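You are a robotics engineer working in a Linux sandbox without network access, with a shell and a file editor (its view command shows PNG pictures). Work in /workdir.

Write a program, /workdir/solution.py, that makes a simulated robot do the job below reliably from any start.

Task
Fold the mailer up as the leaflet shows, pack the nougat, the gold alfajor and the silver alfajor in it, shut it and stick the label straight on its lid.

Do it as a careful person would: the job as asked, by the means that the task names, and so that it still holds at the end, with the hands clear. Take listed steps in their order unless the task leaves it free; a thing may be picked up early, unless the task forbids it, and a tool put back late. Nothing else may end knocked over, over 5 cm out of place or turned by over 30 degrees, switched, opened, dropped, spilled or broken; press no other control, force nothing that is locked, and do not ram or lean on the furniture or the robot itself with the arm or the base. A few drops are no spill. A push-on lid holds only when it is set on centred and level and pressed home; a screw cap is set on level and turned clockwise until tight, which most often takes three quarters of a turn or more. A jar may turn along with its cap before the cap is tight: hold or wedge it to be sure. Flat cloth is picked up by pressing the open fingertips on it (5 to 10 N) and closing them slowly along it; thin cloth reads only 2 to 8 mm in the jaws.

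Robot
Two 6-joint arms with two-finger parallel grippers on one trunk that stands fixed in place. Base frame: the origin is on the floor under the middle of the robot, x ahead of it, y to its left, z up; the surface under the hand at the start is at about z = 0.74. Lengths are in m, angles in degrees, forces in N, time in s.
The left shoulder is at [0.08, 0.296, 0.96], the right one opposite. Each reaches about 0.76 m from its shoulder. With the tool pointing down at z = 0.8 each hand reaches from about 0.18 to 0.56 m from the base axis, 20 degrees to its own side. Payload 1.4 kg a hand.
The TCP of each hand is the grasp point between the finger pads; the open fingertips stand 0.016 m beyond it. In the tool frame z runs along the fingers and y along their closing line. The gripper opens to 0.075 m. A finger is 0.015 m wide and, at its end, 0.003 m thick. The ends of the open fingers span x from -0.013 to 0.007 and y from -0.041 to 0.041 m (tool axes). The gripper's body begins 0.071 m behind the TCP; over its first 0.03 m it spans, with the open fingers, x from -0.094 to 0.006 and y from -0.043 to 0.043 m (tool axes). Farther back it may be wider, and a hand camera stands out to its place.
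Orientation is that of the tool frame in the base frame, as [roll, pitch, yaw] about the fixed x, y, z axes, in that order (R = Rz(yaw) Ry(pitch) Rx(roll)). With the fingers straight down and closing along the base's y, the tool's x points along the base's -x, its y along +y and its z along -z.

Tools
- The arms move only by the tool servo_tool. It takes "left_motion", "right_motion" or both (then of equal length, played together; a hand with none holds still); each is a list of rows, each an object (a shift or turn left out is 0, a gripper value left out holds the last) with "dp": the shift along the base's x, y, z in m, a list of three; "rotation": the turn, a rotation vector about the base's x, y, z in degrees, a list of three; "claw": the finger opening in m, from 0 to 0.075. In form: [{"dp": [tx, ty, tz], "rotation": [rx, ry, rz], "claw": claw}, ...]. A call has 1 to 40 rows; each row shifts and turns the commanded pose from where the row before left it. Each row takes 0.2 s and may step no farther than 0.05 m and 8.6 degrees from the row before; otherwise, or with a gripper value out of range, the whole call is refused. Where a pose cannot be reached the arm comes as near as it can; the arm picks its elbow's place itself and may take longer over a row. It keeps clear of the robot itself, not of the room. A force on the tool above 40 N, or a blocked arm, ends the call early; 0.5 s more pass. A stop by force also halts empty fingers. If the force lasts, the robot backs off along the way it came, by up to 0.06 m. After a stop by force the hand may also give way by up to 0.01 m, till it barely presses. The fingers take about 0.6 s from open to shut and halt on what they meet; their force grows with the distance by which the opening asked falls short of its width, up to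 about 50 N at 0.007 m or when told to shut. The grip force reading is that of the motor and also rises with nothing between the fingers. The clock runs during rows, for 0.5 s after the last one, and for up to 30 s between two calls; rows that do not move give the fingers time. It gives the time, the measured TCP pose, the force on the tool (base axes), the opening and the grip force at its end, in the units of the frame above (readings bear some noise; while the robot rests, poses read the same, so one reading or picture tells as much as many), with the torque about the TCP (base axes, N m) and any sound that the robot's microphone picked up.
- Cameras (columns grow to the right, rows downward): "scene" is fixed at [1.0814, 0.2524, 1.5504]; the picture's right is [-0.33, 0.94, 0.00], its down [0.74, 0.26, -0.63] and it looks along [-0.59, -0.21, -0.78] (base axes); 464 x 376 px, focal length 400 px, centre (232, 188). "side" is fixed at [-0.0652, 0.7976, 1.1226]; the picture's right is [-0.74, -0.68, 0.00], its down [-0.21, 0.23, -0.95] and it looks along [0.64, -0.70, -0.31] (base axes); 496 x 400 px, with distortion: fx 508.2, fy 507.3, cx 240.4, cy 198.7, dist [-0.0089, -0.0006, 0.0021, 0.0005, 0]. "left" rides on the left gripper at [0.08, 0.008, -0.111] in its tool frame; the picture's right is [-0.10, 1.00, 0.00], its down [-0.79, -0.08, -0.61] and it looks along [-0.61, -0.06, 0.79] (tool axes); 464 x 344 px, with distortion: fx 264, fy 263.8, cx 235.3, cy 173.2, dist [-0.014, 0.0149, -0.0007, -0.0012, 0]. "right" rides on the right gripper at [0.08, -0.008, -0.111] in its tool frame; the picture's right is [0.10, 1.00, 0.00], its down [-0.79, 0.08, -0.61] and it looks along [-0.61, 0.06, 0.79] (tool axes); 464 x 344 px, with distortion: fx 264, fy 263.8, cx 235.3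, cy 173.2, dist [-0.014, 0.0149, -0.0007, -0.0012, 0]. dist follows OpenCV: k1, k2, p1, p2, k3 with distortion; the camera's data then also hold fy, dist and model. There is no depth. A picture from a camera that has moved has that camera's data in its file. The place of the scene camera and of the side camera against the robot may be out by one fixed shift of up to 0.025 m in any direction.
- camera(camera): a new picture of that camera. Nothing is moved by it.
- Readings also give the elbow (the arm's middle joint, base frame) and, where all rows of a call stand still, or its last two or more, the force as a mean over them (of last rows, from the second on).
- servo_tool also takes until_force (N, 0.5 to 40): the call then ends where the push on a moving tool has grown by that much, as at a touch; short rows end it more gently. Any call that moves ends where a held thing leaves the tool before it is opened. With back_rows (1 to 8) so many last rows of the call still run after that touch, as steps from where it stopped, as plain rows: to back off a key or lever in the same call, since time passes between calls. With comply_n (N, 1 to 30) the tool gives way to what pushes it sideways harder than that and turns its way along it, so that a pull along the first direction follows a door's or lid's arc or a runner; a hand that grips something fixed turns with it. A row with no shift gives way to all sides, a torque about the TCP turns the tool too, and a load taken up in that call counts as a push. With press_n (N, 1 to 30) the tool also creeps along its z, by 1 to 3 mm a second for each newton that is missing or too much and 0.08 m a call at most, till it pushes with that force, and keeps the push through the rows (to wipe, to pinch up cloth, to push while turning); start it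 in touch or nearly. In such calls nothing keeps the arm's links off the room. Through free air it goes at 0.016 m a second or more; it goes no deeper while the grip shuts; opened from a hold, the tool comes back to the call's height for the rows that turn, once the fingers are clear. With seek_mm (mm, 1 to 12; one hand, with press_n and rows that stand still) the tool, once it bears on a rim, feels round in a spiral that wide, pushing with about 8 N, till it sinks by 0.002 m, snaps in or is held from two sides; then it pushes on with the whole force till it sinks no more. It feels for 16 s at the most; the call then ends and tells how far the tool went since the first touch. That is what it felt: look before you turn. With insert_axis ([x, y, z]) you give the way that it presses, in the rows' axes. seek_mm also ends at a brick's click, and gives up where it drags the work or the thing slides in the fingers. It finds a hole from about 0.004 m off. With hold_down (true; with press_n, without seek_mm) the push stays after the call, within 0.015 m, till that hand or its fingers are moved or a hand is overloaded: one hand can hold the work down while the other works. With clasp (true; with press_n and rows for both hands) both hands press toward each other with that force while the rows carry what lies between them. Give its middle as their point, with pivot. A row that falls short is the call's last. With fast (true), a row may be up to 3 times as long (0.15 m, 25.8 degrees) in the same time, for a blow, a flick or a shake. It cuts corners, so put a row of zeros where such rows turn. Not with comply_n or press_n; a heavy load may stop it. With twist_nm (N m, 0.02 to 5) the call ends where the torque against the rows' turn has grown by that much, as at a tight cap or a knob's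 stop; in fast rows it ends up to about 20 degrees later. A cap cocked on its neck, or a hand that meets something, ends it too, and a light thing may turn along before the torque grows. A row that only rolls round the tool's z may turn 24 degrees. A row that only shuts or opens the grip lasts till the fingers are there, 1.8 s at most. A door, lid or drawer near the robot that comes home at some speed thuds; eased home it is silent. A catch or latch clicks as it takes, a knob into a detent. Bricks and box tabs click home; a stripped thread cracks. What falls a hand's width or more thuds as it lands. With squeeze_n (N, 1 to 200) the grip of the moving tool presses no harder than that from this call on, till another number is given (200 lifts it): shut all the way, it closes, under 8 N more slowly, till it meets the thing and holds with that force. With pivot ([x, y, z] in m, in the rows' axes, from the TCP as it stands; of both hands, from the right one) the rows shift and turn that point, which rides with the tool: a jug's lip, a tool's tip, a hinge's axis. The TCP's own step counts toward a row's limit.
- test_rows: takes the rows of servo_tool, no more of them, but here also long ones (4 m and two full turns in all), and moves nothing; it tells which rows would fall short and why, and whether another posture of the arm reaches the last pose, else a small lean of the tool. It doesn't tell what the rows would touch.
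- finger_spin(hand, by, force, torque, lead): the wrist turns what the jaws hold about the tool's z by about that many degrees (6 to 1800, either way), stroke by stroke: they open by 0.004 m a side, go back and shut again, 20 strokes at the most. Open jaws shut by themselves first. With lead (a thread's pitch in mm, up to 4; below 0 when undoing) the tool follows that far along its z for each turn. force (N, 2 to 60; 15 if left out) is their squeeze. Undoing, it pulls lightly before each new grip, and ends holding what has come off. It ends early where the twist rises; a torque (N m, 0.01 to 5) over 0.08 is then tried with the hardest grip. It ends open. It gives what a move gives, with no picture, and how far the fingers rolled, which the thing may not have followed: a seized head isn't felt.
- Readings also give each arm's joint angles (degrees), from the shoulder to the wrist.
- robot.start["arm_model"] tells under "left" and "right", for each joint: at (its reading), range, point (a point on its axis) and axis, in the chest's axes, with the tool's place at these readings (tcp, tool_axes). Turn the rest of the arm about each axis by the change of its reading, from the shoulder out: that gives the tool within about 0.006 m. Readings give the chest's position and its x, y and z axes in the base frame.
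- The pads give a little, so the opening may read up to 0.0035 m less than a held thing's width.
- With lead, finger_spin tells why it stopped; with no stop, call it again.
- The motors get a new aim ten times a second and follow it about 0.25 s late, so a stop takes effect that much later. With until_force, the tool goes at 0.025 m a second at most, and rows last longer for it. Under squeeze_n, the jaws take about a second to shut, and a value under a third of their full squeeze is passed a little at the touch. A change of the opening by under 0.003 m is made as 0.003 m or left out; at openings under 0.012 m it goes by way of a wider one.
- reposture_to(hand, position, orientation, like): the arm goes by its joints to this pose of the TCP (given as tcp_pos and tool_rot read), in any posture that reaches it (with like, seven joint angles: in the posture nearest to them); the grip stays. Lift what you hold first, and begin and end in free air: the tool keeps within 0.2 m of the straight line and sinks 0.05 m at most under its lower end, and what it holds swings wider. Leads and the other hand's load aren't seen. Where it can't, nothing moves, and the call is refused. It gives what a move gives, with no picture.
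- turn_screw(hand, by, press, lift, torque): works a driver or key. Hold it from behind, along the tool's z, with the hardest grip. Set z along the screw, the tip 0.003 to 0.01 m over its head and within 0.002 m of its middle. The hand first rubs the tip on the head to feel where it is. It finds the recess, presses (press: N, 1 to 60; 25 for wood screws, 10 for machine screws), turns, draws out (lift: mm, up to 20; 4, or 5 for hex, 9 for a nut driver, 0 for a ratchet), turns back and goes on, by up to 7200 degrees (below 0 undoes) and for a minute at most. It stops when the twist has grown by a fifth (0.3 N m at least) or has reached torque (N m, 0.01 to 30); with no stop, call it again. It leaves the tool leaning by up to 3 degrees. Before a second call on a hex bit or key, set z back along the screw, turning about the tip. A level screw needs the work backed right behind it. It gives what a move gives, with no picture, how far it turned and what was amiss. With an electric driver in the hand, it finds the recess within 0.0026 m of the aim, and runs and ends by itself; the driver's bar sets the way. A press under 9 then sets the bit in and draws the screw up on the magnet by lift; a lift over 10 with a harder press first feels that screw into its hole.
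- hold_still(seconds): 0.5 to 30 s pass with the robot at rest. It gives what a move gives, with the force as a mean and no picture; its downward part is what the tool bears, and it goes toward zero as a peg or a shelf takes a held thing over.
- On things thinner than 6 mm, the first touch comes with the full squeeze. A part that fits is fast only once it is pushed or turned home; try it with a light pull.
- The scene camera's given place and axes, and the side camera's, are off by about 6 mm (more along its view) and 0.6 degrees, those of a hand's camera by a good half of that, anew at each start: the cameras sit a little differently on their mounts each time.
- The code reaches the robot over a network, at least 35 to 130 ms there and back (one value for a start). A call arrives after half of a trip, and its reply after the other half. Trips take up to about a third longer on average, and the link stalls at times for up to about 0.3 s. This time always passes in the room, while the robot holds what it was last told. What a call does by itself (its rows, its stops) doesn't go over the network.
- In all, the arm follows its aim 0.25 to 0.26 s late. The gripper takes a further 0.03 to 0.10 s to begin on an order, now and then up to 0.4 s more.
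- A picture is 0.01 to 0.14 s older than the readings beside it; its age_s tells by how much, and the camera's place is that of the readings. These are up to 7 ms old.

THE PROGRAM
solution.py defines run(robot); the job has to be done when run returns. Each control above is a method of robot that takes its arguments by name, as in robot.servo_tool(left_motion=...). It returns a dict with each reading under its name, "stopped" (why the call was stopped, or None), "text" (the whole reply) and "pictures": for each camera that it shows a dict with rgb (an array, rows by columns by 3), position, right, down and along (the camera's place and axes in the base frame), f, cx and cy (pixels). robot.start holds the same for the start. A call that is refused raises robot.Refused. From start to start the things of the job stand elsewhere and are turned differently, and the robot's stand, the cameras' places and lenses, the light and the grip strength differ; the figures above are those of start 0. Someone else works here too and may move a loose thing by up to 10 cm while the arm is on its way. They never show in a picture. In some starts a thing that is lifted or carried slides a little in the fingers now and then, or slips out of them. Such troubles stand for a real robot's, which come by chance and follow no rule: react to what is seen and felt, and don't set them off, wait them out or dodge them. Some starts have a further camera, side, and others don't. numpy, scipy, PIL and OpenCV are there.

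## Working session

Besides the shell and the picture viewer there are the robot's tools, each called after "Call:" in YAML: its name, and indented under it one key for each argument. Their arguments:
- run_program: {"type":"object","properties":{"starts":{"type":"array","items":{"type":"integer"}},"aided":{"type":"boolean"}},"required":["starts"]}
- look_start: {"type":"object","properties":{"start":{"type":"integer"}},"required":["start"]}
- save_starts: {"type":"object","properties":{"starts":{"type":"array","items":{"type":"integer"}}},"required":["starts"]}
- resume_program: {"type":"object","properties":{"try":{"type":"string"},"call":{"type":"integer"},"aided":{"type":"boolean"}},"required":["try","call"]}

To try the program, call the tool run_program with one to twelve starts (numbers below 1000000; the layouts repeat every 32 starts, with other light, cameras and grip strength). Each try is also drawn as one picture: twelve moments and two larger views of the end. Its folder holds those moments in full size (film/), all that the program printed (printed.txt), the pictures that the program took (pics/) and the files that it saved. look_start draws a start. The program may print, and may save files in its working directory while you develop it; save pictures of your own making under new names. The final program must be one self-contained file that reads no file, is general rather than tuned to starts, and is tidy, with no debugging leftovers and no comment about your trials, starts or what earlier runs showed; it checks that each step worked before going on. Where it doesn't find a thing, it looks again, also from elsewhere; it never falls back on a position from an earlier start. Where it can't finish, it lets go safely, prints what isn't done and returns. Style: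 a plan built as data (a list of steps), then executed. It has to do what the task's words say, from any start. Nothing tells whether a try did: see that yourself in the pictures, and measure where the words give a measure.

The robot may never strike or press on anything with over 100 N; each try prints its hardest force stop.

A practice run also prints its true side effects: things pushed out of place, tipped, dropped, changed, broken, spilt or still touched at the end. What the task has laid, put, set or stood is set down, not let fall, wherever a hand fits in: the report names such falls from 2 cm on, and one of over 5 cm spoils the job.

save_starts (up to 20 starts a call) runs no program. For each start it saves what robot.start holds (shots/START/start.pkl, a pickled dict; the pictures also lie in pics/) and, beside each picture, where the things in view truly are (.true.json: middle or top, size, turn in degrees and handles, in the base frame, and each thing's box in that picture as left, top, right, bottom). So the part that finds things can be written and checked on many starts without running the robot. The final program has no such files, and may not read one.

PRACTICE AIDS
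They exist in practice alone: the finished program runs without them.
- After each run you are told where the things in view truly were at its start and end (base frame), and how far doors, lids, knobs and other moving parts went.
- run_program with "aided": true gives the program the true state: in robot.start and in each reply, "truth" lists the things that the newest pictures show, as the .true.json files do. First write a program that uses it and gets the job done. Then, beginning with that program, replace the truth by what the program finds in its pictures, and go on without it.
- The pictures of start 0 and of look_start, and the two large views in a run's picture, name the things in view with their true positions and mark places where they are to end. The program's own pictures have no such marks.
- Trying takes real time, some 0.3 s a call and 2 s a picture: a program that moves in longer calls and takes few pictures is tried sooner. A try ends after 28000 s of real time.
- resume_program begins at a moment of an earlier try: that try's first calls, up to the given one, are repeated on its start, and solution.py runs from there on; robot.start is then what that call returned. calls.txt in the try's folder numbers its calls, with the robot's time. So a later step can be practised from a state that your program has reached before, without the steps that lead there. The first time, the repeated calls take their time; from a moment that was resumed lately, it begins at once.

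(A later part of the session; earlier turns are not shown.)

```bash
cd /workdir && sed -n 472,500p runs/078_start279/log.txt | cut -c1-220; cat src/f_plan.py; cat /tmp/p23.py
```

```text
  leave   r off[-3 -4 -6] F[-0.7 -0.6 -0.8] lid92 Rlidw89 flap88 M[0.473, -0.002, 0.741] -5
  look [(240, 262), (129, 132), (143, 229)] err -0.8 -0.7 -0.5 lid 87/92 Lbe 85/? Llidw 89/? Rlidw 87/89
== saved 50 call 603 sim 1105 real 1534 {'camera': [220, 163, 220, 0], 'servo_tool': [316, 959, 0, 920], 'test_rows': [44, 57, 0, 0], 'hold_still': [23, 255, 0, 185]}
STEP 50 Inspect
PLAN Inspect  ['right'] cost 0.00 worst 0.00 1 heading=-11.6 pitch=9.98 roll=-0.0261 call 603
   [604 test_rows] every row is in reach
   [606 test_rows] every row is in reach
  seek label 0.79 [ 0.348 -0.273] 18 err [-2. -3.] -1
== saved 51 call 610 sim 1113 real 1544 {'camera': [223, 165, 223, 0], 'servo_tool': [318, 965, 0, 928], 'test_rows': [46, 58, 0, 0], 'hold_still': [23, 255, 0, 185]}
STEP 51 Peel
PLAN Peel label ['right', 1, 0] cost 10.49 worst 1.78 8 aim=14.8 dip=30 v=-0.0136 slope=19.1 heading=-137 pitch=18.8 roll=23 call 610
  key start ['right'] [(0.0, 0), (1.78, 0), (0.0, 0)] []
PLAN Peel label ['right', 1, 0] cost 9.60 worst 1.78 8 aim=11.3 dip=30 v=-0.015 slope=17.4 heading=0.635 pitch=9.5 roll=-17.5 call 610
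  key start ['right'] [(0.21, 2), (1.78, 0), (0.0, 0)] []
UNFINISHED 51 the hands cannot get at it
== saved u51 call 610 sim 1113 real 1554 {'camera': [223, 165, 223, 0], 'servo_tool': [318, 965, 0, 928], 'test_rows': [46, 58, 0, 0], 'hold_still': [23, 255, 0, 185]}
STEP 50 Inspect
   [611 test_rows] every row is in reach
  look [(317, 378), (288, 307), (317, 341)] err -0.7 -1.6 -0.6 lid 86/? Lbe 85/? Llidw 89/? Rlidw 87/89
== saved 51x call 615 sim 1126 real 1566 {'camera': [226, 167, 226, 0], 'servo_tool': [319, 967, 0, 941], 'test_rows': [47, 66, 0, 0], 'hold_still': [23, 255, 0, 185]}
STEP 51 Peel
PLAN Peel label ['right', 1, 0] cost 10.05 worst 1.51 8 aim=61.4 dip=30 v=-0.00628 slope=22 heading=30.7 pitch=13.6 roll=-13.7 call 615
  key later ['right'] [(1.17, 3), (0.0, 0), (1.51, 42), (0.0, 0), (0.06, 2)] ['r:label feeder']
PLAN Peel label ['right', 1, 0] cost 9.67 worst 1.78 8 aim=11 dip=30 v=-0.0143 slope=16.6 heading=-4.29 pitch=15.3 roll=-19 call 615
  key start ['right'] [(0.27, 2), (1.78, 0), (0.0, 0)] []
UNFINISHED 51 the hands cannot get at it
== saved u51x call 615 sim 1126 real 1576 {'camera': [226, 167, 226, 0], 'servo_tool': [319, 967, 0, 941], 'test_rows': [47, 66, 0, 0], 'hold_still': [23, 255, 0, 185]}
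STEP 50 Inspect
  look [(318, 379), (312, 340), (344, 366)] err -1.2 -1.6 -0.6 lid 87/? Lbe 84/? Lo 94/90 Llidw 89/? Rlidw 87/89


# ---------------------------------------------------------------- keeping clear

def gripper_balls():
    """Balls that fill the shut gripper: centres in the tool frame, radii, and the side of the finger (or 0)."""
    balls = []
    heights, backs, fronts, thicknesses = np.array(FINGER_SECTIONS)[::-1].T
    for z in (0.0145, 0.009, 0.002, -0.007, -0.018, -0.031, -0.046, -0.066):
        back, front, radius = (np.interp(z, heights, part) for part in (backs, fronts, thicknesses / 2))
        for x in np.linspace(back + radius, front - radius, 2 if z > -0.01 else 3 if z > -0.05 else 4):
            balls += [(x, s * radius, z, radius, s) for s in (1, -1)]
    balls += [(x, y, -0.085, 0.016, 0) for x in (-0.083, -0.045, -0.007) for y in (-0.029, 0, 0.029)]
    balls += [(-0.044, 0, -0.12, 0.035, 0), (-0.044, 0, -0.166, 0.04, 0), (0.015, 0, -0.128, 0.016, 0), (0.055, 0, -0.128, 0.016, 0)]
    balls += [(0.095, y, -0.119, 0.022, 0) for y in (-0.008, 0.008)]
    balls = np.array(balls)
    return balls[:, :3], balls[:, 3], balls[:, 4]


BALL_CENTRE, BALL_RADIUS, BALL_SIDE = gripper_balls()
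ARM_BALLS = np.array([(0, 0, 0, 1), (0, 0, 1, 0), (0, 0.25, 0.75, 0), (0, 0.5, 0.5, 0), (0, 0.75, 0.25, 0), (0, 1, 0, 0)])
RADII = np.r_[BALL_RADIUS, 0.04, 0.045, 0.04, 0.04, 0.045, 0.055]
ON_FINGER = np.r_[BALL_SIDE != 0, np.zeros(len(ARM_BALLS), bool)]
ON_TIP = ON_FINGER & (np.resize(BALL_CENTRE[:, 2], len(RADII)) > -0.035)
ROOM = np.r_[np.clip(0.2 * (np.linalg.norm(BALL_CENTRE - EZ * TIP, axis=1) - 0.007), 0, 0.016), [0.02] * len(ARM_BALLS)]
COARSE = (RADII > 0.009) | (np.arange(len(RADII)) % 6 < 2)
TRUNK = (pose((0, 0, 0.9)), vec(0.06, 0.06, 0.5))
PEDESTAL = (pose((0, 0, 0.5)), vec(0.146, 0.45, 0.35))


def panel_boxes():
    """Boxes that fill the panels of the flat blank: name, panel number, pose and half sizes."""
    boxes = []
    for i, name in enumerate(NAMES):
        low, high = OUTLINES[i].min(0), OUTLINES[i].max(0)
        if name.endswith("wing"):
            side = np.sign(low[1])
            low[0], high[0] = 0.168, 0.218
            boxes.append((name + " root", i, pose((0.1645, side * 0.1, 0), rot(EZ, side * 50)), vec(0.03, 0.02, CARD / 2)))
        boxes.append((name, i, pose((low + high) / 2), (high - low + EZ * CARD) / 2))
    return boxes


PANEL_BOXES = panel_boxes()


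def solids_of(mailer):
    """The panels that stand off the table, as boxes by name: pose and half sizes."""
    poses = mailer.poses()
    return {name: (poses[i] @ place, halves) for name, i, place, halves in PANEL_BOXES
            if poses[i, 2, 2] < 0.999 or poses[i, 2, 3] > TABLE + 0.01}


def posed_balls(hand, tools, claw):
    """Centres of an arm's balls for an array of poses, and how far its joints go into their last degrees."""
    q, bones = hand.chain.postures(tools)
    centres = (BALL_CENTRE + np.outer(BALL_SIDE, EY) * np.asarray(claw)[..., None, None] / 2) @ np.swapaxes(tools[..., :3, :3], -1, -2) + tools[..., None, :3, 3]
    low, high = hand.limits(0.15)
    return np.concatenate([centres, ARM_BALLS @ bones], -2), np.maximum(np.maximum(low - q, q - high), 0) / 0.13


def distances(points, solids):
    """How far each point is outside each of these boxes."""
    frames, halves = (np.array(part) for part in zip(*solids.values()))
    axes = frames[:, :3, :3].transpose(1, 2, 0).reshape(3, -1).astype(np.float32)
    origins = np.einsum("bji,bj->ib", frames[:, :3, :3], frames[:, :3, 3]).astype(np.float32)
    beyond = np.abs((points.astype(np.float32) @ axes).reshape(*points.shape[:-1], 3, -1) - origins) - halves.T.astype(np.float32)
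    return np.sqrt((np.maximum(beyond, 0) ** 2).sum(-2)) + np.minimum(beyond.max(-2), 0)


def crowding(centres, solids, touch, extra=0.0, radii=RADII):
    """For each ball, how much of the room it should have is taken: 0 for none, 1 where it runs into something."""
    room = ROOM + extra
    taken = (room - (centres[..., 2] - radii - TABLE)) / (room + 0.008) * ~(ON_FINGER & ("table" in touch))
    allowed = ON_FINGER[:, None] & np.array([name in touch for name in solids])
    wanted = np.where(allowed, 0, np.asarray(room)[..., None] + 0.004)
    share = (wanted - distances(centres, solids) + radii[:, None]) / (wanted + np.where(allowed, 0.006, 0.001))
    return np.maximum(np.maximum(taken, (share * ~(ON_TIP[:, None] & ("all" in touch))).max(-1)), 0)


def widened(centres, tools, claw):
    """The balls with the jaws wide open, as the robot takes them when it keeps clear of itself."""
    sides = np.r_[BALL_SIDE, np.zeros(len(ARM_BALLS))][:, None]
    return centres + sides * (tools[..., :3, 1] * (0.0375 - np.asarray(claw)[..., None] / 2))[..., None, :]


def cramping(wide):
    """The same against the robot's pedestal."""
    beyond = np.abs(wide[..., :len(BALL_SIDE), :] - PEDESTAL[0][:3, 3]) - PEDESTAL[1]
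    distance = np.linalg.norm(np.maximum(beyond, 0), axis=-1) + np.minimum(beyond.max(-1), 0) - BALL_RADIUS
    return np.maximum((0.04 - distance + np.where(BALL_SIDE == 0, 0.008, 0.02)) / 0.025, 0).max(-1, keepdims=True)


def jostling(one, other, extra=0.0):
    """The same between the two arms."""
    one, other = one[..., COARSE, :], other[..., COARSE, :]
    squared = (one ** 2).sum(-1)[..., None] + (other ** 2).sum(-1)[..., None, :] - 2 * one @ np.swapaxes(other, -1, -2)
    distance = np.sqrt(np.maximum(squared, 0)) - RADII[COARSE] - RADII[COARSE, None]
    return np.maximum((0.03 + extra - distance.min(-1)) / (0.03 + extra), 0)


class Moment:
    """A moment of a planned action: its phase, the mailer's shape, and the stops of the hands that move."""

    def __init__(self, phase, mailer, stops):
        self.phase, self.mailer, self.stops = phase, mailer, stops


def judge(script, solids, still):
    """The cost of a list of moments, and its worst tightness: beyond 1 it cannot be run. Still are hands that stay put."""
    cost, worst, placed = 0, 0, {}
    wide = {hand: posed_balls(hand, hand.tool(), 0.075)[0] for hand in still}
    for moment in script:
        around, parts = {**solids, **solids_of(moment.mailer)}, []
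        for hand, stop in moment.stops.items():
            centres, strain = posed_balls(hand, stop.tool, stop.claw)
            placed[hand] = (centres, stop.touch)
            wide[hand] = widened(centres, stop.tool, stop.claw)
            parts += [np.minimum(strain, 0.6 + 0.4 * strain), cramping(wide[hand])]
        parts += [crowding(centres, around, touch) for centres, touch in placed.values()]
        if len(wide) == 2:
            parts.append(jostling(*wide.values()))
        for part in parts:
            cost = cost + part.max(-1) ** 2 + 0.1 * (part ** 2).sum(-1)
            worst = np.maximum(worst, part.max(-1))
        if judge.verbose and max(p.max() for p in parts) > judge.verbose:  #dev
            trace("  key", moment.phase, [h.name for h in moment.stops], [(round(float(p.max()), 2), int(p.argmax())) for p in parts], culprits(placed, around))  #dev
    return cost, worst


judge.verbose = False  #dev
RANDOM = np.random.default_rng(1)


def choose(rate, ranges, rounds=6, count=160):
    """The parameters within their ranges that rate best. A range is (low, high) or (low, liked, high)."""
    low, high = (np.array([r[k] for r in ranges.values()], float) for k in (0, -1))
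    liked = np.array([r[1] if len(r) == 3 else np.nan for r in ranges.values()])
    trial = RANDOM.uniform(low, high, (2 * count, len(low)))
    for _ in range(rounds):
        cost, worst = rate(dict(zip(ranges, trial.T)))
        cost = cost + np.nansum(((trial - liked) / (high - low + 1e-9)) ** 2, 1)
        order = np.argsort(cost)[:count // 8]
        elite, best = trial[order], (float(cost[order[0]]), float(worst[order[0]]), dict(zip(ranges, trial[order[0]])))
        parents = elite[RANDOM.integers(len(elite), size=(3, count))]
        fresh = (parents[0] + elite[0]) / 2 + 0.6 * (parents[1] - parents[2]) + RANDOM.normal(0, 0.025, parents[0].shape) * (high - low)
        trial = np.vstack([elite[:4], np.clip(fresh, low, high)])
    return best


def route(hand, stop, other, solids, caution=0):
    """Stops that take a hand to this one by its joints, round everything; None if there is no such way.
    Caution widens the berth that it gives the other arm."""
    begin, end = hand.joints(), hand.solve(stop.tool)[0]
    claw = max(hand.opening, stop.claw or 0)
    still = posed_balls(other, other.tool(), 0.075)[0]
    radii = RADII + (hand.carries.halves[0] if hand.carries else 0) * (np.arange(len(RADII)) < 4)
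    shares = np.linspace(0, 1, 25)
    blend = np.array([np.interp(shares, (0, 0.33, 0.67, 1), row) for row in np.eye(4)]).T
    extra = 0.015 * np.minimum(np.minimum(shares, 1 - shares) * 5, 1)[:, None]

    def corners(p):
        bulge = np.stack(list(p.values()), -1).reshape(-1, 2, 6)
        return np.linspace(begin, end, 4) + np.pad(bulge, ((0, 0), (1, 1), (0, 0)))

    def tightness(q):
        tools = hand.chain.tools(q)
        centres, strain = posed_balls(hand, tools, claw)
        wide = widened(centres, tools, claw)
        taken = np.maximum(crowding(centres, solids, (), extra, radii).max(-1), jostling(wide, still, (2.5 + 2 * caution) * extra).max(-1))
        return np.maximum(taken, np.maximum(strain.max(-1), cramping(wide)[..., 0]) * 0.8)

    def rate(p):
        q = corners(p)
        taken = tightness(blend @ q)
        taken = taken - np.maximum(np.maximum(direct[0] * (1 - shares * 8), direct[-1] * (shares * 8 - 7)) - 0.3, 0)
        return (np.maximum(taken, 0) ** 3).sum(1) + 0.15 * np.linalg.norm(np.diff(q, axis=1), axis=2).sum(1), taken[:, 1:-1].max(1)

    direct = tightness(begin + (end - begin) * shares[:, None])
    if direct.max() < 0.25:
        return [stop]
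    for span in (0.3, 0.7):
        _, worst, p = choose(rate, {k: (-span, 0, span) for k in range(12)}, 6, 48)
        if worst < 0.8:
            first, second = hand.chain.tools(corners(p)[0, 1:3])
            return [Stop(first), stop.but(tool=second), stop]
    trace("no route", hand.name, worst, direct.round(1))  #dev
    return None
__name__='x'
exec(open('/tmp/dryall.py').read())
for L in map(int,sys.argv[1:]):
    job=layout_job(L); job.things={}
    ang={n:90 for n in NAMES[1:]}
    job.mailer=Mailer(job.mailer.frame).folded(ang)
    s=Shift(); s.gain(job); job.mailer=Mailer(s.goal,job.mailer.angles)
    a=Peel(); out=[]
    for k in range(2):
        w,p,way=job.plan(a); out.append('%.2f %s aim %.0f dip %.0f'%(w,[getattr(x,'name',x) for x in way],p['aim'],p['dip']))
    print(L,job.label[:2,3].round(3),'%.0f'%yaw_of(job.label),s.goal[:2,3],out,flush=True)
```

```bash
cd /workdir && cat /tmp/drags.py | head -30; python3 /tmp/drags.py | tail -60 | cut -c1-170; sed -n 1,40p src/c_wares.py; grep -n "FINGER_SECTIONS" -A3 src/b_model.py src/a_geom.py src/d_robot.py src/e_calib.py| head -20
```

```text
import re,glob,sys
for f in sorted(glob.glob('/workdir/runs/*/log.txt')):
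    L=open(f).read().split('\n'); plan=None; p0=None; n=0
    for l in L:
        if l.startswith('PLAN Drag'): plan=l
        m=re.match(r'\s+(near|drag)\s.*?(noug|gold|silv)\w*\[([-0-9.]+), ([-0-9.]+)',l)
        if m and plan:
            p=(float(m.group(3)),float(m.group(4)))
            if m.group(1)=='near': p0=p
            elif p0:
                d=((p[0]-p0[0])**2+(p[1]-p0[1])**2)**.5; n+=1
                if n<8 or d>0.02: print(f.split('/')[-2],m.group(2),p0,'moved %.3f'%d,re.sub(r'.*array\(\[(.*?),  ?0\. *\]\).*(turn=\S+ lean=\S+).*',r'\1 \2',plan),re.search(r'off\[.*?\] F\[.*?\]',l).group(0))
                p0=None
        if l.startswith('STEP') and 'Drag' not in l: plan=None
076_start222 noug (0.772, 0.15) moved 0.001 -0.1642,  0.044  turn=65.5 lean=53.3 off[-13  2 -18] F[-0.3 -0.2 -2.3]
076_start222 noug (0.771, 0.15) moved 0.005 -0.1642,  0.044  turn=54.3 lean=59.1 off[-12  2 -18] F[-0.2 -0.2 -2.5]
076_start222 noug (0.766, 0.15) moved 0.000 -0.1642,  0.044  turn=54.8 lean=54.8 off[-12  2 -18] F[-1.3 0.2 -1.6]
076_start222 noug (0.766, 0.15) moved 0.003 -0.1642,  0.044  turn=55.4 lean=57.9 off[-11  1 -18] F[-1.5 0.2 -1.1]
076_start222 noug (0.763, 0.15) moved 0.002 -0.1642,  0.044  turn=62.1 lean=53.3 off[-11  2 -18] F[-1.5 0.3 -0.7]
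076_start222 noug (0.761, 0.151) moved 0.001 -0.1642,  0.044  turn=63.8 lean=52 off[ 0 -1 0] F[ 5.1 -1.6 -5.7]
076_start222 noug (0.761, 0.15) moved 0.010 -0.1472,  0.085  turn=66.6 lean=51.8 off[-11  2 -17] F[-1.8 0.6 -1.1]
076_start222 noug (0.751, 0.153) moved 0.160 -0.1472,  0.085  turn=-100 lean=43.8 off[-1 1 -3] F[-2.4 0.7 -2.5]
076_start222 noug (0.615, 0.237) moved 0.080 -0.0693, -0.04   turn=25.2 lean=35 off[-2 -1 -2] F[-1.3 -0.8 -2.9]
076_start222 noug (0.545, 0.199) moved 0.038 -0.04,  0.   turn=55.2 lean=35 off[-2 0 -3] F[-2.4 0.3 -2.5]
076_start229 noug (0.694, 0.323) moved 0.105 -0.12,  0.   turn=13.8 lean=35 off[-2 0 -1] F[-1.3 0.1 -3.9]
076_start229 noug (0.589, 0.325) moved 0.040 -0.04,  0.   turn=38.8 lean=35 off[-3 0 -2] F[-0.7 0.1 -4.4]
076_start229 noug (0.549, 0.326) moved 0.040 -0.04,  0.   turn=-10.5 lean=35 off[-3 -1 -1] F[-1.1 0. -4.4]
076_start229 noug (0.509, 0.325) moved 0.040 -0.02  ,  0.0346 turn=-13.8 lean=35 off[-4 2 -1] F[-0.3 1.4 -4.2]
076_start243 noug (0.726, 0.246) moved 0.163 -0.1642,  0.044  turn=100 lean=35 off[-4 -3 -1] F[-1.6 0.3 -3.1]
076_start243 gold (0.238, -0.167) moved 0.000 0.0693, 0.04   turn=-90 lean=10 off[8 3 0] F[-0.1 -0.3 -0.1]
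076_start243 gold (0.238, -0.167) moved 0.000 0.044 , 0.1642 turn=-92.2 lean=10 off[ 1 4 -1] F[ 0.2 0.3 -0.9]
076_start243 gold (0.238, -0.167) moved 0.000 0.044 , 0.1642 turn=-93.4 lean=10 off[ 0 4 -2] F[ 0.3 0.1 -0.6]
076_start243 gold (0.238, -0.167) moved 0.000 0.044 , 0.1642 turn=-93.5 lean=10 off[ 1 5 -1] F[ 0.2 0.2 -0.8]
076_start243 gold (0.238, -0.167) moved 0.000 0.044 , 0.1642 turn=-93.5 lean=10 off[ 0 4 -2] F[ 0.1 0. -0.2]
076_start243 gold (0.238, -0.167) moved 0.000 0.044 , 0.1642 turn=-93.5 lean=10 off[ 0 4 -3] F[ 0. -0.2 0.3]
076_start251 noug (0.636, 0.274) moved 0.119 -0.1159, -0.0311 turn=18.1 lean=35 off[-6 2 0] F[ 0.3 -1.1 -6.5]
076_start255 noug (0.73, 0.266) moved 0.160 -0.17,  0.   turn=-100 lean=35 off[-1 2 -2] F[-2. -0.5 -2.6]
077_start168 noug (0.787, 0.314) moved 0.002 -0.17,  0.   turn=-100 lean=49.6 off[-13  3 -17] F[-1.4 -0.2 -1.6]
077_start168 noug (0.785, 0.315) moved 0.003 -0.17,  0.   turn=100 lean=52 off[ -8  0 -15] F[-1.  0.1 -2.5]
077_start168 noug (0.782, 0.314) moved 0.028 -0.17,  0.   turn=100 lean=53.4 off[ -6  1 -13] F[-1. -0.1 -2.7]
077_start168 noug (0.755, 0.313) moved 0.155 -0.17,  0.   turn=100 lean=43 off[4 4 4] F[ 0.4 -0.5 -5.9]
077_start194 silv (0.643, -0.093) moved 0.026 -0.1472,  0.085  turn=67 lean=28 off[-18 -5 -19] F[-0.5 0.6 -0.7]
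077_start194 silv (0.619, -0.082) moved 0.128 -0.1039,  0.06   turn=70.2 lean=26.9 off[-11 -1 -10] F[-0.6 0.4 -2.4]
077_start198 noug (0.741, 0.278) moved 0.167 -0.17,  0.   turn=100 lean=46 off[-1 0 1] F[ 1. -0.5 -5.6]
077_start203 gold (0.24, -0.184) moved 0.000 0.1472, 0.085  turn=-90.4 lean=10 off[ 5 1 -4] F[-0. -0.  0.3]
077_start203 gold (0.24, -0.184) moved 0.005 0.1472, 0.085  turn=-92 lean=10 off[ 5 1 -3] F[-0.2 -0.1 0.4]
077_start222 noug (0.772, 0.15) moved 0.164 -0.1642,  0.044  turn=-90.1 lean=63.4 off[0 1 2] F[ 1.9 0. -5.1]
077_start222 noug (0.614, 0.193) moved 0.079 -0.0773,  0.0207 turn=-56.4 lean=35 off[-2 2 -3] F[-1.7 0. -3.2]
077_start243 gold (0.238, -0.167) moved 0.000 0.1202, 0.1202 turn=-89.9 lean=10 off[ 5 2 -3] F[-0.1 -0.1 -0.5]
077_start243 gold (0.238, -0.167) moved 0.000 0.1202, 0.1202 turn=-94.6 lean=10 off[ 5 0 -2] F[ 0.2 0.6 -2.1]
078_start256 noug (0.714, 0.411) moved 0.018 -0.1642, -0.044  turn=100 lean=53.3 off[ -8 -1 -12] F[-2.3 -0.8 -2.2]
078_start256 noug (0.697, 0.406) moved 0.152 -0.1642, -0.044  turn=-100 lean=35 off[-1 1 0] F[-1.7 -0.6 -3.2]
078_start258 noug (0.713, 0.383) moved 0.163 -0.17,  0.   turn=-100 lean=39.8 off[ 4 -1 4] F[-1.2 0.2 -4.8]
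078_start258 silv (0.643, -0.093) moved 0.174 -0.  , -0.17 turn=62.8 lean=27.7 off[-2 -9 0] F[ 0.5 -0.9 -3.9]
078_start262 noug (0.742, 0.278) moved 0.171 -0.1642,  0.044  turn=100 lean=45.5 off[-3 -2 -1] F[-1.4 0.3 -3.8]
078_start264 noug (0.787, 0.314) moved 0.000 -0.17,  0.   turn=-100 lean=49.4 off[-13  3 -17] F[-2.4 -0.8 -0.5]
078_start264 noug (0.787, 0.314) moved 0.000 -0.17,  0.   turn=-100 lean=52.3 off[-11  4 -15] F[-3.6 -1.2 -0.4]
078_start264 noug (0.787, 0.314) moved 0.000 -0.17,  0.   turn=-100 lean=52.9 off[ -9  5 -13] F[-3.8 -1.3 -0.3]
078_start264 noug (0.787, 0.314) moved 0.005 -0.17,  0.   turn=100 lean=53.5 off[ -8  0 -11] F[ 1.9 -0.3 -4.5]
078_start264 noug (0.782, 0.314) moved 0.001 -0.17,  0.   turn=-100 lean=52.6 off[ -7  4 -11] F[-4.2 -1.3 -0.1]
078_start264 noug (0.781, 0.314) moved 0.001 -0.17,  0.   turn=100 lean=50.9 off[ -7  1 -11] F[ 2.5 -0.4 -4.6]
078_start264 noug (0.78, 0.314) moved 0.001 -0.17,  0.   turn=100 lean=51.7 off[ -6  1 -11] F[ 0.5 -0.2 -3.4]
078_start267 noug (0.565, 0.239) moved 0.040 -0.0346,  0.02   turn=-100 lean=35 off[-3 1 -3] F[-2.  0.6 -2.7]
078_start267 gold (0.24, -0.184) moved 0.000 0.0693, 0.04   turn=-90.3 lean=10 off[ 8 2 -1] F[-0.1 -0.2 -0.4]
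078_start267 gold (0.24, -0.184) moved 0.125 0.12, 0.   turn=31.7 lean=10 off[7 5 1] F[ 0.9 0. -2.9]
078_start269 noug (0.744, 0.351) moved 0.128 -0.17,  0.   turn=100 lean=42.4 off[ 7 1 10] F[-0.5 0.3 -5.6]
078_start275 noug (0.725, 0.242) moved 0.161 -0.1642,  0.044  turn=-100 lean=35 off[-2 0 -1] F[-1.3 0.5 -4. ]
078_start275 gold (0.238, -0.167) moved 0.000 0.0693, 0.04   turn=-90.8 lean=10 off[ 6 2 -2] F[-0.2 -0.4 0.4]
078_start275 gold (0.238, -0.167) moved 0.167 0.044 , 0.1642 turn=-94.1 lean=10 off[2 5 2] F[ 0.2 0.9 -2.4]
078_start279 gold (0.266, -0.229) moved 0.002 0.044 , 0.1642 turn=-81.7 lean=10 off[-1 2 -2] F[-0.1 0. -0.3]
078_start286 noug (0.772, 0.15) moved 0.154 -0.1642,  0.044  turn=-100 lean=59.9 off[ 3 -1 2] F[-0.1 0.2 -4.2]
078_start286 noug (0.622, 0.19) moved 0.079 -0.0773,  0.0207 turn=-24.4 lean=35 off[-3 1 -3] F[-1.9 0.2 -3. ]
078_start286 noug (0.546, 0.211) moved 0.042 -0.0386,  0.0104 turn=47.3 lean=35 off[-5 1 -4] F[-1.1 0.4 -4.1]
078_start287 noug (0.69, 0.298) moved 0.139 -0.17,  0.   turn=100 lean=39.6 off[-10 -2 -10] F[-0.4 -0.2 -3.4]


# ---------------------------------------------------------------- finding the other things

TABLE = 0.74
LABEL_LENGTH, LABEL_WIDTH = 0.085, 0.055
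TABLE_MIDDLE, TABLE_HALVES = vec(0.5, 0, TABLE), vec(0.42, 0.62)


def rectangle(length, width):
    return np.array([(1, 1), (-1, 1), (-1, -1), (1, -1)]) * (length / 2, width / 2)


DISC = np.array([(math.cos(a), math.sin(a)) for a in np.radians(range(0, 360, 10))])
# Each thing's half sizes, the outline and height of its top, the tints of its middle, its rim and its ground, and the turns that it may have.
Look = namedtuple("Look", "halves outline top middle rim ground turns")
LOOKS = {"label": Look(vec(LABEL_LENGTH, LABEL_WIDTH, 0) / 2, rectangle(LABEL_LENGTH, LABEL_WIDTH), 0.075, "white", "white", "dark", range(-60, 61, 12)),
         "nougat": Look(vec(0.0425, 0.02, 0.008), rectangle(0.085, 0.04), 0.016, "red", "red", "bare", range(-90, 90, 15)),
         "gold alfajor": Look(vec(0.0275, 0.0275, 0.009), DISC * 0.025, 0.018, "grey", "yellow", "bare", (0,)),
         "silver alfajor": Look(vec(0.0275, 0.0275, 0.009), DISC * 0.025, 0.018, "grey", "grey", "bare", (0,))}


def ramp(value, low, high):
    return np.clip((value - low) / (high - low), 0, 1)


class Patch:
    """A piece of a plane as a view shows it from straight above."""

    def __init__(self, view, frame, halves, cell):
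        self.frame, self.cell = frame, cell
        self.grid = np.stack(np.meshgrid(*(np.arange(-n, n + 1) * cell for n in np.round(np.asarray(halves) / cell)), [0.0], indexing="ij"), -1)[:, :, 0]
        pixels, depth = view.project(apply(frame, self.grid.reshape(-1, 3)))
        pixels = pixels.reshape(*self.grid.shape[:2], 2)
        self.seen = view.within(pixels, 2) & (depth.reshape(pixels.shape[:2]) > 0.05) & (sample(view.hidden, pixels) == 0)
        self.colour, self.teal = np.log(sample(view.rgb, pixels) + 8), sample(view.teal, pixels)

    def tints(self, wood):
        """How much of each tint every cell shows, from 0 to 1, given the table's colour in this view."""
        red, green, blue = np.moveaxis(cv2.GaussianBlur(self.colour, (0, 0), 0.7) - wood, -1, 0)
```

```bash
cd /workdir && cat src/d_robot.py | sed -n 1,330p
```

```text
# ---------------------------------------------------------------- the robot

TIP = 0.016
FRICTION = np.radians([0.41, 0.32, 0.48, 1.0, 0.92, 0.93])
FRICTION_PER_LOAD = np.radians([0, 0.14, 0.13, 0.14, 0, 0])
SCATTER = np.radians([0.12, 0.2, 0.3, 0.3, 0.15, 0.15])
BACKLASH = np.radians([0.13, 0.10, 0.06, 0.17, 0.12, 0.14])
STIFFNESS = vec(80, 80, 80, 10, 10, 10)
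ROW_TIME = 0.2


class Unfinished(Exception):
    """A step could not be done."""


class Stop:
    """A point of a hand's path: its pose, its jaw opening, the force that it exerts at a spot of the tool,
    and what its fingers may touch. The pose may be an array of candidates."""

    def __init__(self, tool, claw=None, force=(0, 0, 0), touch=(), spot=(0, 0, TIP)):
        self.tool, self.claw, self.force, self.touch, self.spot = tool, claw, np.asarray(force, float), touch, spot

    def load(self):
        return np.r_[self.force, self.spot]

    def but(self, shift=(0, 0, 0), **changes):
        other = copy.copy(self)
        other.__dict__.update(changes)
        other.tool = pose(other.tool[..., :3, 3] + shift, other.tool[..., :3, :3])
        return other

    def carried(self, motion):
        return self.but(tool=motion @ self.tool)

    def back(self, distance):
        """Drawn back along the fingers, without force."""
        return self.but(self.tool[..., :3, 2] * -np.asarray(distance)[..., None], force=np.zeros(3))


class Hand:
    """One arm: what its motors read, where it was told to be, and where its tool truly is."""

    def __init__(self, name, start):
        self.name, self.side = name, SIDES[name]
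        self.chain = Chain(start["arm_model"][name], np.array(start["chest position"]))
        self.offset = np.zeros(6)
        self.lean = np.zeros(6)
        self.habit = np.tile([1.0, 0.0], (6, 1))
        self.habit_doubt = np.tile(np.diag([0.15, math.radians(0.25)]) ** 2, (6, 1, 1))
        self.calibrated, self.adrift, self.carries, self.grip = False, False, None, None
        self.read(start)
        self.aim = self.reading.copy()
        self.goal = self.tool()
        self.claw, self.load, self.touch = self.opening, np.zeros(6), ()
        self.mount = self.nominal_mount = inv(self.reading) @ View(start["pictures"][name]).given

    def read(self, reply):
        name = self.name
        turn = Rotation.from_euler("xyz", reply[name + "_tool_rot"], degrees=True).as_matrix()
        self.reading = pose(reply[name + "_tcp_pos"], turn)
        self.motor = self.chain.inverse(self.reading, np.radians(reply[name + "_joint angles"])[Chain.JOINTS], rounds=3)[0]
        self.opening, self.squeeze = float(reply[name + "_grip_width"]), float(reply[name + "_grip_force"])
        self.wrench = np.r_[reply[name + "_contact_force"], reply[name + "_torque"]]  #dev

    def joints(self):
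        return self.motor + self.offset - BACKLASH * self.lean

    def tool(self):
        return self.chain.forward(self.joints())

    def limits(self, spare=0.0):
        low = self.chain.low + self.offset + 0.035
        low[2] = max(low[2], math.radians(21))
        return low + spare, self.chain.high + self.offset - 0.035 - spare

    def solve(self, target, seed=None, spare=0.0):
        """True joint angles for a pose, and by how much it is missed; spare keeps them off their limits."""
        limits = self.limits(spare)
        return self.chain.inverse(target, np.clip(self.chain.postures(target)[0], *limits) if seed is None else seed, limits)

    def band(self, q):
        return FRICTION + FRICTION_PER_LOAD * np.abs(self.chain.load(q))

    def lead(self, q, lean):
        """How far a command has to be ahead of the motors to keep them going that way."""
        return self.habit[:, 0] * self.band(q) * lean + self.habit[:, 1]

    def asked(self):
        return self.chain.inverse(self.aim, self.motor)[0]

    def learn(self, moved):
        """Adapts the friction's size and bias to how far the joints trail after a move through free air."""
        miss = self.asked() - self.motor - self.lead(self.motor, self.lean)
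        for j, band in enumerate(self.band(self.motor)):
            if moved[j] and abs(miss[j]) < 0.02:
                slope = vec(band * self.lean[j], 1)
                spread = self.habit_doubt[j] @ slope
                gain = spread / (slope @ spread + SCATTER[j] ** 2)
                self.habit[j] += gain * miss[j]
                self.habit_doubt[j] -= 0.9 * np.outer(gain, spread)

    def held(self):
        """The stop at which the hand was last told to stay."""
        return Stop(self.goal, self.claw, self.load[:3], self.touch, self.load[3:])

    def command(self, q, lean, load):
        """The pose to ask for, so that the joints rest at q when they come from the side of lean and exert the load."""
        jac, tool = self.chain.jacobian(q)
        torques = jac.T @ np.r_[load[:3], np.cross(tool[:3, :3] @ load[3:], load[:3])]
        wanted = q - self.offset + BACKLASH * lean + self.lead(q, lean) + torques / STIFFNESS
        return self.chain.forward(np.clip(wanted, self.chain.low + 0.006, self.chain.high - 0.006))

    def push(self):
        """The force that the tool exerts, as far as the joints' lag shows it while they move."""
        torque = STIFFNESS * (self.asked() - self.motor - self.lead(self.motor, self.lean))
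        weight = 1 / (STIFFNESS * SCATTER)
        return np.linalg.lstsq(self.chain.jacobian(self.motor)[0][:3].T * weight[:, None], torque * weight, rcond=None)[0]


def between(a, b, share):
    return nudge(a, gap(a, b) * share)


def row_of(step):
    return {"dp": step[:3].tolist(), "rotation": np.degrees(step[3:]).tolist()}


class Rig:
    """Moves the hands along paths of true tool poses and takes pictures whose poses are corrected."""

    def __init__(self, robot):
        self.robot = robot
        self.hands = {name: Hand(name, robot.start) for name in SIDES}
        self.left, self.right = self.hands["left"], self.hands["right"]
        self.fixed = [name for name in ("scene", "side") if name in robot.start["pictures"]]
        self.fixed_pose = {}
        self.card_green = {}
        self.clicks = 0
        self.reply = robot.start  #dev

    def take(self, reply):
        self.reply = reply  #dev
        self.clicks += sum(line.count("click") for line in reply["text"].split("\n") if line.startswith("heard"))
        for hand in self.hands.values():
            hand.read(reply)
        return reply

    def play(self, commands, claws=None, **options):
        """Sends commanded poses, one a row, as many for each hand. Tells whether all rows ran."""
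        rows = {hand: [] for hand in commands}
        last = {hand: hand.aim for hand in commands}
        for k in range(len(next(iter(commands.values())))):
            steps = {hand: gap(last[hand], poses[k]) for hand, poses in commands.items()}
            parts = int(max(max(np.linalg.norm(d[:3]) / 0.048, np.linalg.norm(d[3:]) / 0.145) for d in steps.values())) + 1
            for hand, d in steps.items():
                for _ in range(parts):
                    row = row_of(d / parts)
                    if claws and hand in claws:
                        hand.claw = row["claw"] = float(np.clip(claws[hand][k], 0, 0.075))
                    rows[hand].append(row)
                last[hand] = commands[hand][k]
        count = len(next(iter(rows.values())))
        for first in range(0, count, 40):
            motions = {hand.name + "_motion": part[first:first + 40] for hand, part in rows.items()}
            reply = self.take(self.robot.servo_tool(**motions, **options))
            if reply["stopped"] or "out of reach" in reply["text"]:
                trace("cut short", reply["stopped"], [line for line in reply["text"].split("\n") if "reach" in line])  #dev
                self.recover(commands)
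                return False
        for hand in commands:
            hand.aim = last[hand]
        return True

    def allows(self, hand, commands):
        """Whether the robot finds that these commanded poses keep clear of itself."""
        poses = [hand.aim] + commands[::-(len(commands) // 40 + 1)][::-1]
        reply = self.robot.test_rows(**{hand.name + "_motion": [row_of(gap(*pair)) for pair in zip(poses, poses[1:])]})
        return "would meet" not in reply["text"]

    def anchor(self, hand):
        """Commands the pose where the hand is, so that its aim is known again."""
        hand.aim, hand.goal, hand.load = hand.reading.copy(), hand.tool(), np.zeros(6)
        turn = Rotation.from_matrix(hand.aim[:3, :3]).as_euler("xyz", degrees=True)
        try:
            self.take(self.robot.reposture_to(hand=hand.name, position=hand.aim[:3, 3].tolist(), orientation=turn.tolist()))
            hand.adrift = False
        except self.robot.Refused:
            trace("anchor refused")  #dev
            hand.adrift = True

    def recover(self, moved):
        """A call that ends early resets the aims of both hands. A hand that was only bearing down takes up its load again."""
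        for hand in self.hands.values():
            held = hand.held()
            self.anchor(hand)
            if hand not in moved and held.force.any():
                self.move({hand: held}, 0.05, jaws=False)

    def follow(self, tracks, rest=1, jaws=True, probe=False, **options):
        """Runs tracks of rows (true joint angles, opening, load), leading each joint by its friction; with probe, only if the robot allows."""
        commands, claws = {}, {}
        for hand, track in tracks.items():
            track = track + track[-1:] * rest
            lean, before, commands[hand] = hand.lean.copy(), hand.joints(), []
            for q, _, load in track:
                moving = np.abs(q - before) > 0.002
                lean = np.where(moving, np.sign(q - before), lean)
                before = np.where(moving, q, before)
                commands[hand].append(hand.command(q, lean, load))
            if probe and not self.allows(hand, commands[hand]):
                return False
            claws[hand] = [claw for _, claw, _ in track]
            hand.lean, hand.goal, hand.load = lean, hand.chain.forward(track[-1][0]), track[-1][2]
        return self.play(commands, claws if jaws else None, **options)

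    def move(self, paths, speed=0.12, free=False, **options):
        """Takes each hand through its stops: on straight lines, or by its joints where free."""
        paths = {hand: path if isinstance(path, list) else [path] for hand, path in paths.items()}
        legs = max(len(path) for path in paths.values())
        tracks = {hand: [] for hand in paths}
        at = {}
        for hand in paths:
            begin = hand.held() if hand.load[:3].any() else Stop(hand.tool(), hand.claw)
            at[hand] = (begin, hand.solve(begin.tool, hand.joints())[0])
        for leg in range(legs):
            ends, count = {}, 1
            for hand, path in paths.items():
                (begin, q), end = at[hand], path[min(leg, len(path) - 1)]
                q_end = hand.solve(end.tool, None if free else q)[0]
                miss = np.linalg.norm(gap(hand.chain.forward(q_end), end.tool) * (1, 1, 1, 0.1, 0.1, 0.1))  #dev
                if miss > 0.002:  #dev
                    trace("miss", hand.name, round(miss, 4), np.degrees(q_end).round())  #dev
                ends[hand] = (end.but(claw=begin.claw if end.claw is None else end.claw), q_end)
                way = gap(begin.tool, end.tool)
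                way = max(np.linalg.norm(way[:3]), 0.2 * np.linalg.norm(way[3:]), 0.2 * np.abs(q_end - q).max())
                count = max(count, math.ceil(way / (speed * ROW_TIME)), math.ceil(np.linalg.norm(end.force - begin.force) / 4))
            shares = np.arange(1, count + 1) / count
            if leg == legs - 1 and speed > 0.05:
                shares = np.r_[shares[:-1], 1 - 0.45 / count, 1 - 0.12 / count, 1]
            for hand in paths:
                (begin, q), (end, q_end) = at[hand], ends[hand]
                for share in shares:
                    q = at[hand][1] + (q_end - at[hand][1]) * share if free else hand.solve(between(begin.tool, end.tool, share), q)[0]
                    claw = begin.claw + (end.claw - begin.claw) * (np.clip(2.5 * share - 1, 0, 1) if free else share)
                    tracks[hand].append((q, claw, begin.load() + (end.load() - begin.load()) * share))
                at[hand] = (end, q)
        for hand, path in paths.items():
            hand.touch = path[-1].touch
        done = self.follow(tracks, **options)
        if done and free:
            for hand, track in tracks.items():
                hand.learn(np.abs(track[-1][0] - track[-6:][0][0]) > 0.03)
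        return done

    def insist(self, paths, speed, **options):
        """A move that is taken up again if it was cut short."""
        return self.move(paths, speed, **options) or self.move(paths, speed, **options)

    def grip(self, hand, opening, **options):
        """Moves the jaws alone."""
        self.play({hand: [hand.aim] * 3}, {hand: [opening] * 3}, **options)

    def wait(self, seconds):
        if self.take(self.robot.hold_still(seconds=seconds))["stopped"]:
            self.recover(())

    def settle(self, hands, within=0.001, tries=3):
        """Corrects what friction has left between the hands and their goals."""
        for _ in range(tries):
            off = [h for h in hands if np.linalg.norm(gap(h.tool(), h.goal)[:3]) > within]
            if not off:
                return
            commands = {}
            for hand in off:
                error = hand.solve(hand.goal, hand.joints())[0] - hand.joints()
                wrong = np.abs(error) > 0.0015
                turning = wrong & (error * hand.lean <= 0)
                hand.lean = np.where(turning, np.sign(error), hand.lean)
                lead, needed = hand.asked() - hand.motor, hand.lead(hand.motor, hand.lean)
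                lead = np.where(turning, needed + 2 * BACKLASH * hand.lean, np.where(wrong, (lead + needed) / 2, lead))
                wanted = np.clip(hand.motor + lead + error * wrong, hand.chain.low + 0.006, hand.chain.high - 0.006)
                commands[hand] = [hand.chain.forward(wanted)] * 2
            self.play(commands)

    def view(self, name, picture=None):
        """A picture from a camera, with its best known pose and the robot marked as hiding what it covers."""
        view = View(picture or self.robot.camera(camera=name)["pictures"][name])
        own = self.hands.get(name)
        if own:
            view.motor, view.lean = own.motor.copy(), own.lean.copy()
            points, axes, tool = own.chain.frames(own.joints())
            camera = tool @ own.mount
            jac = np.vstack([np.cross(axes, camera[:3, 3] - points).T, axes.T])
            doubt = np.radians([0.12, 0.12, 0.15, 0.2, 0.2, 0.25] if own.calibrated else [1.5, 1.5, 1.5, 2, 2, 4])
            floor = [0.0005] * 3 + [0.001] * 3 if own.calibrated else [0.004] * 3 + [0.005] * 3
            view.expect(camera, jac @ np.diag(doubt ** 2) @ jac.T + np.diag(floor) ** 2)
        elif name in self.fixed_pose:
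            view.expect(*self.fixed_pose[name])
        for hand in self.hands.values():
            points, _, tool = hand.chain.frames(hand.joints())
            exact = hand.calibrated and (own or name in self.fixed_pose)
            margin = 0.003 if exact and hand is own else 0.006 if exact or hand is own else 0.015
            for piece in gripper_pieces(hand.opening)[:-3 if hand is own else None]:
                view.hide(apply(tool, piece), margin)
            if hand is not own:
                for a, b in ((1, 2), (2, 3), (3, 5), (4, 5)):
                    view.hide(np.array([points[a], points[b], points[b] + 1e-3]), 0.045)
        if name not in self.card_green and card_colour(view) is not None:
            self.card_green[name] = card_colour(view)
        view.judge_by(self.card_green.get(name, CARD_GREEN))
        view.name = name
        return view
```

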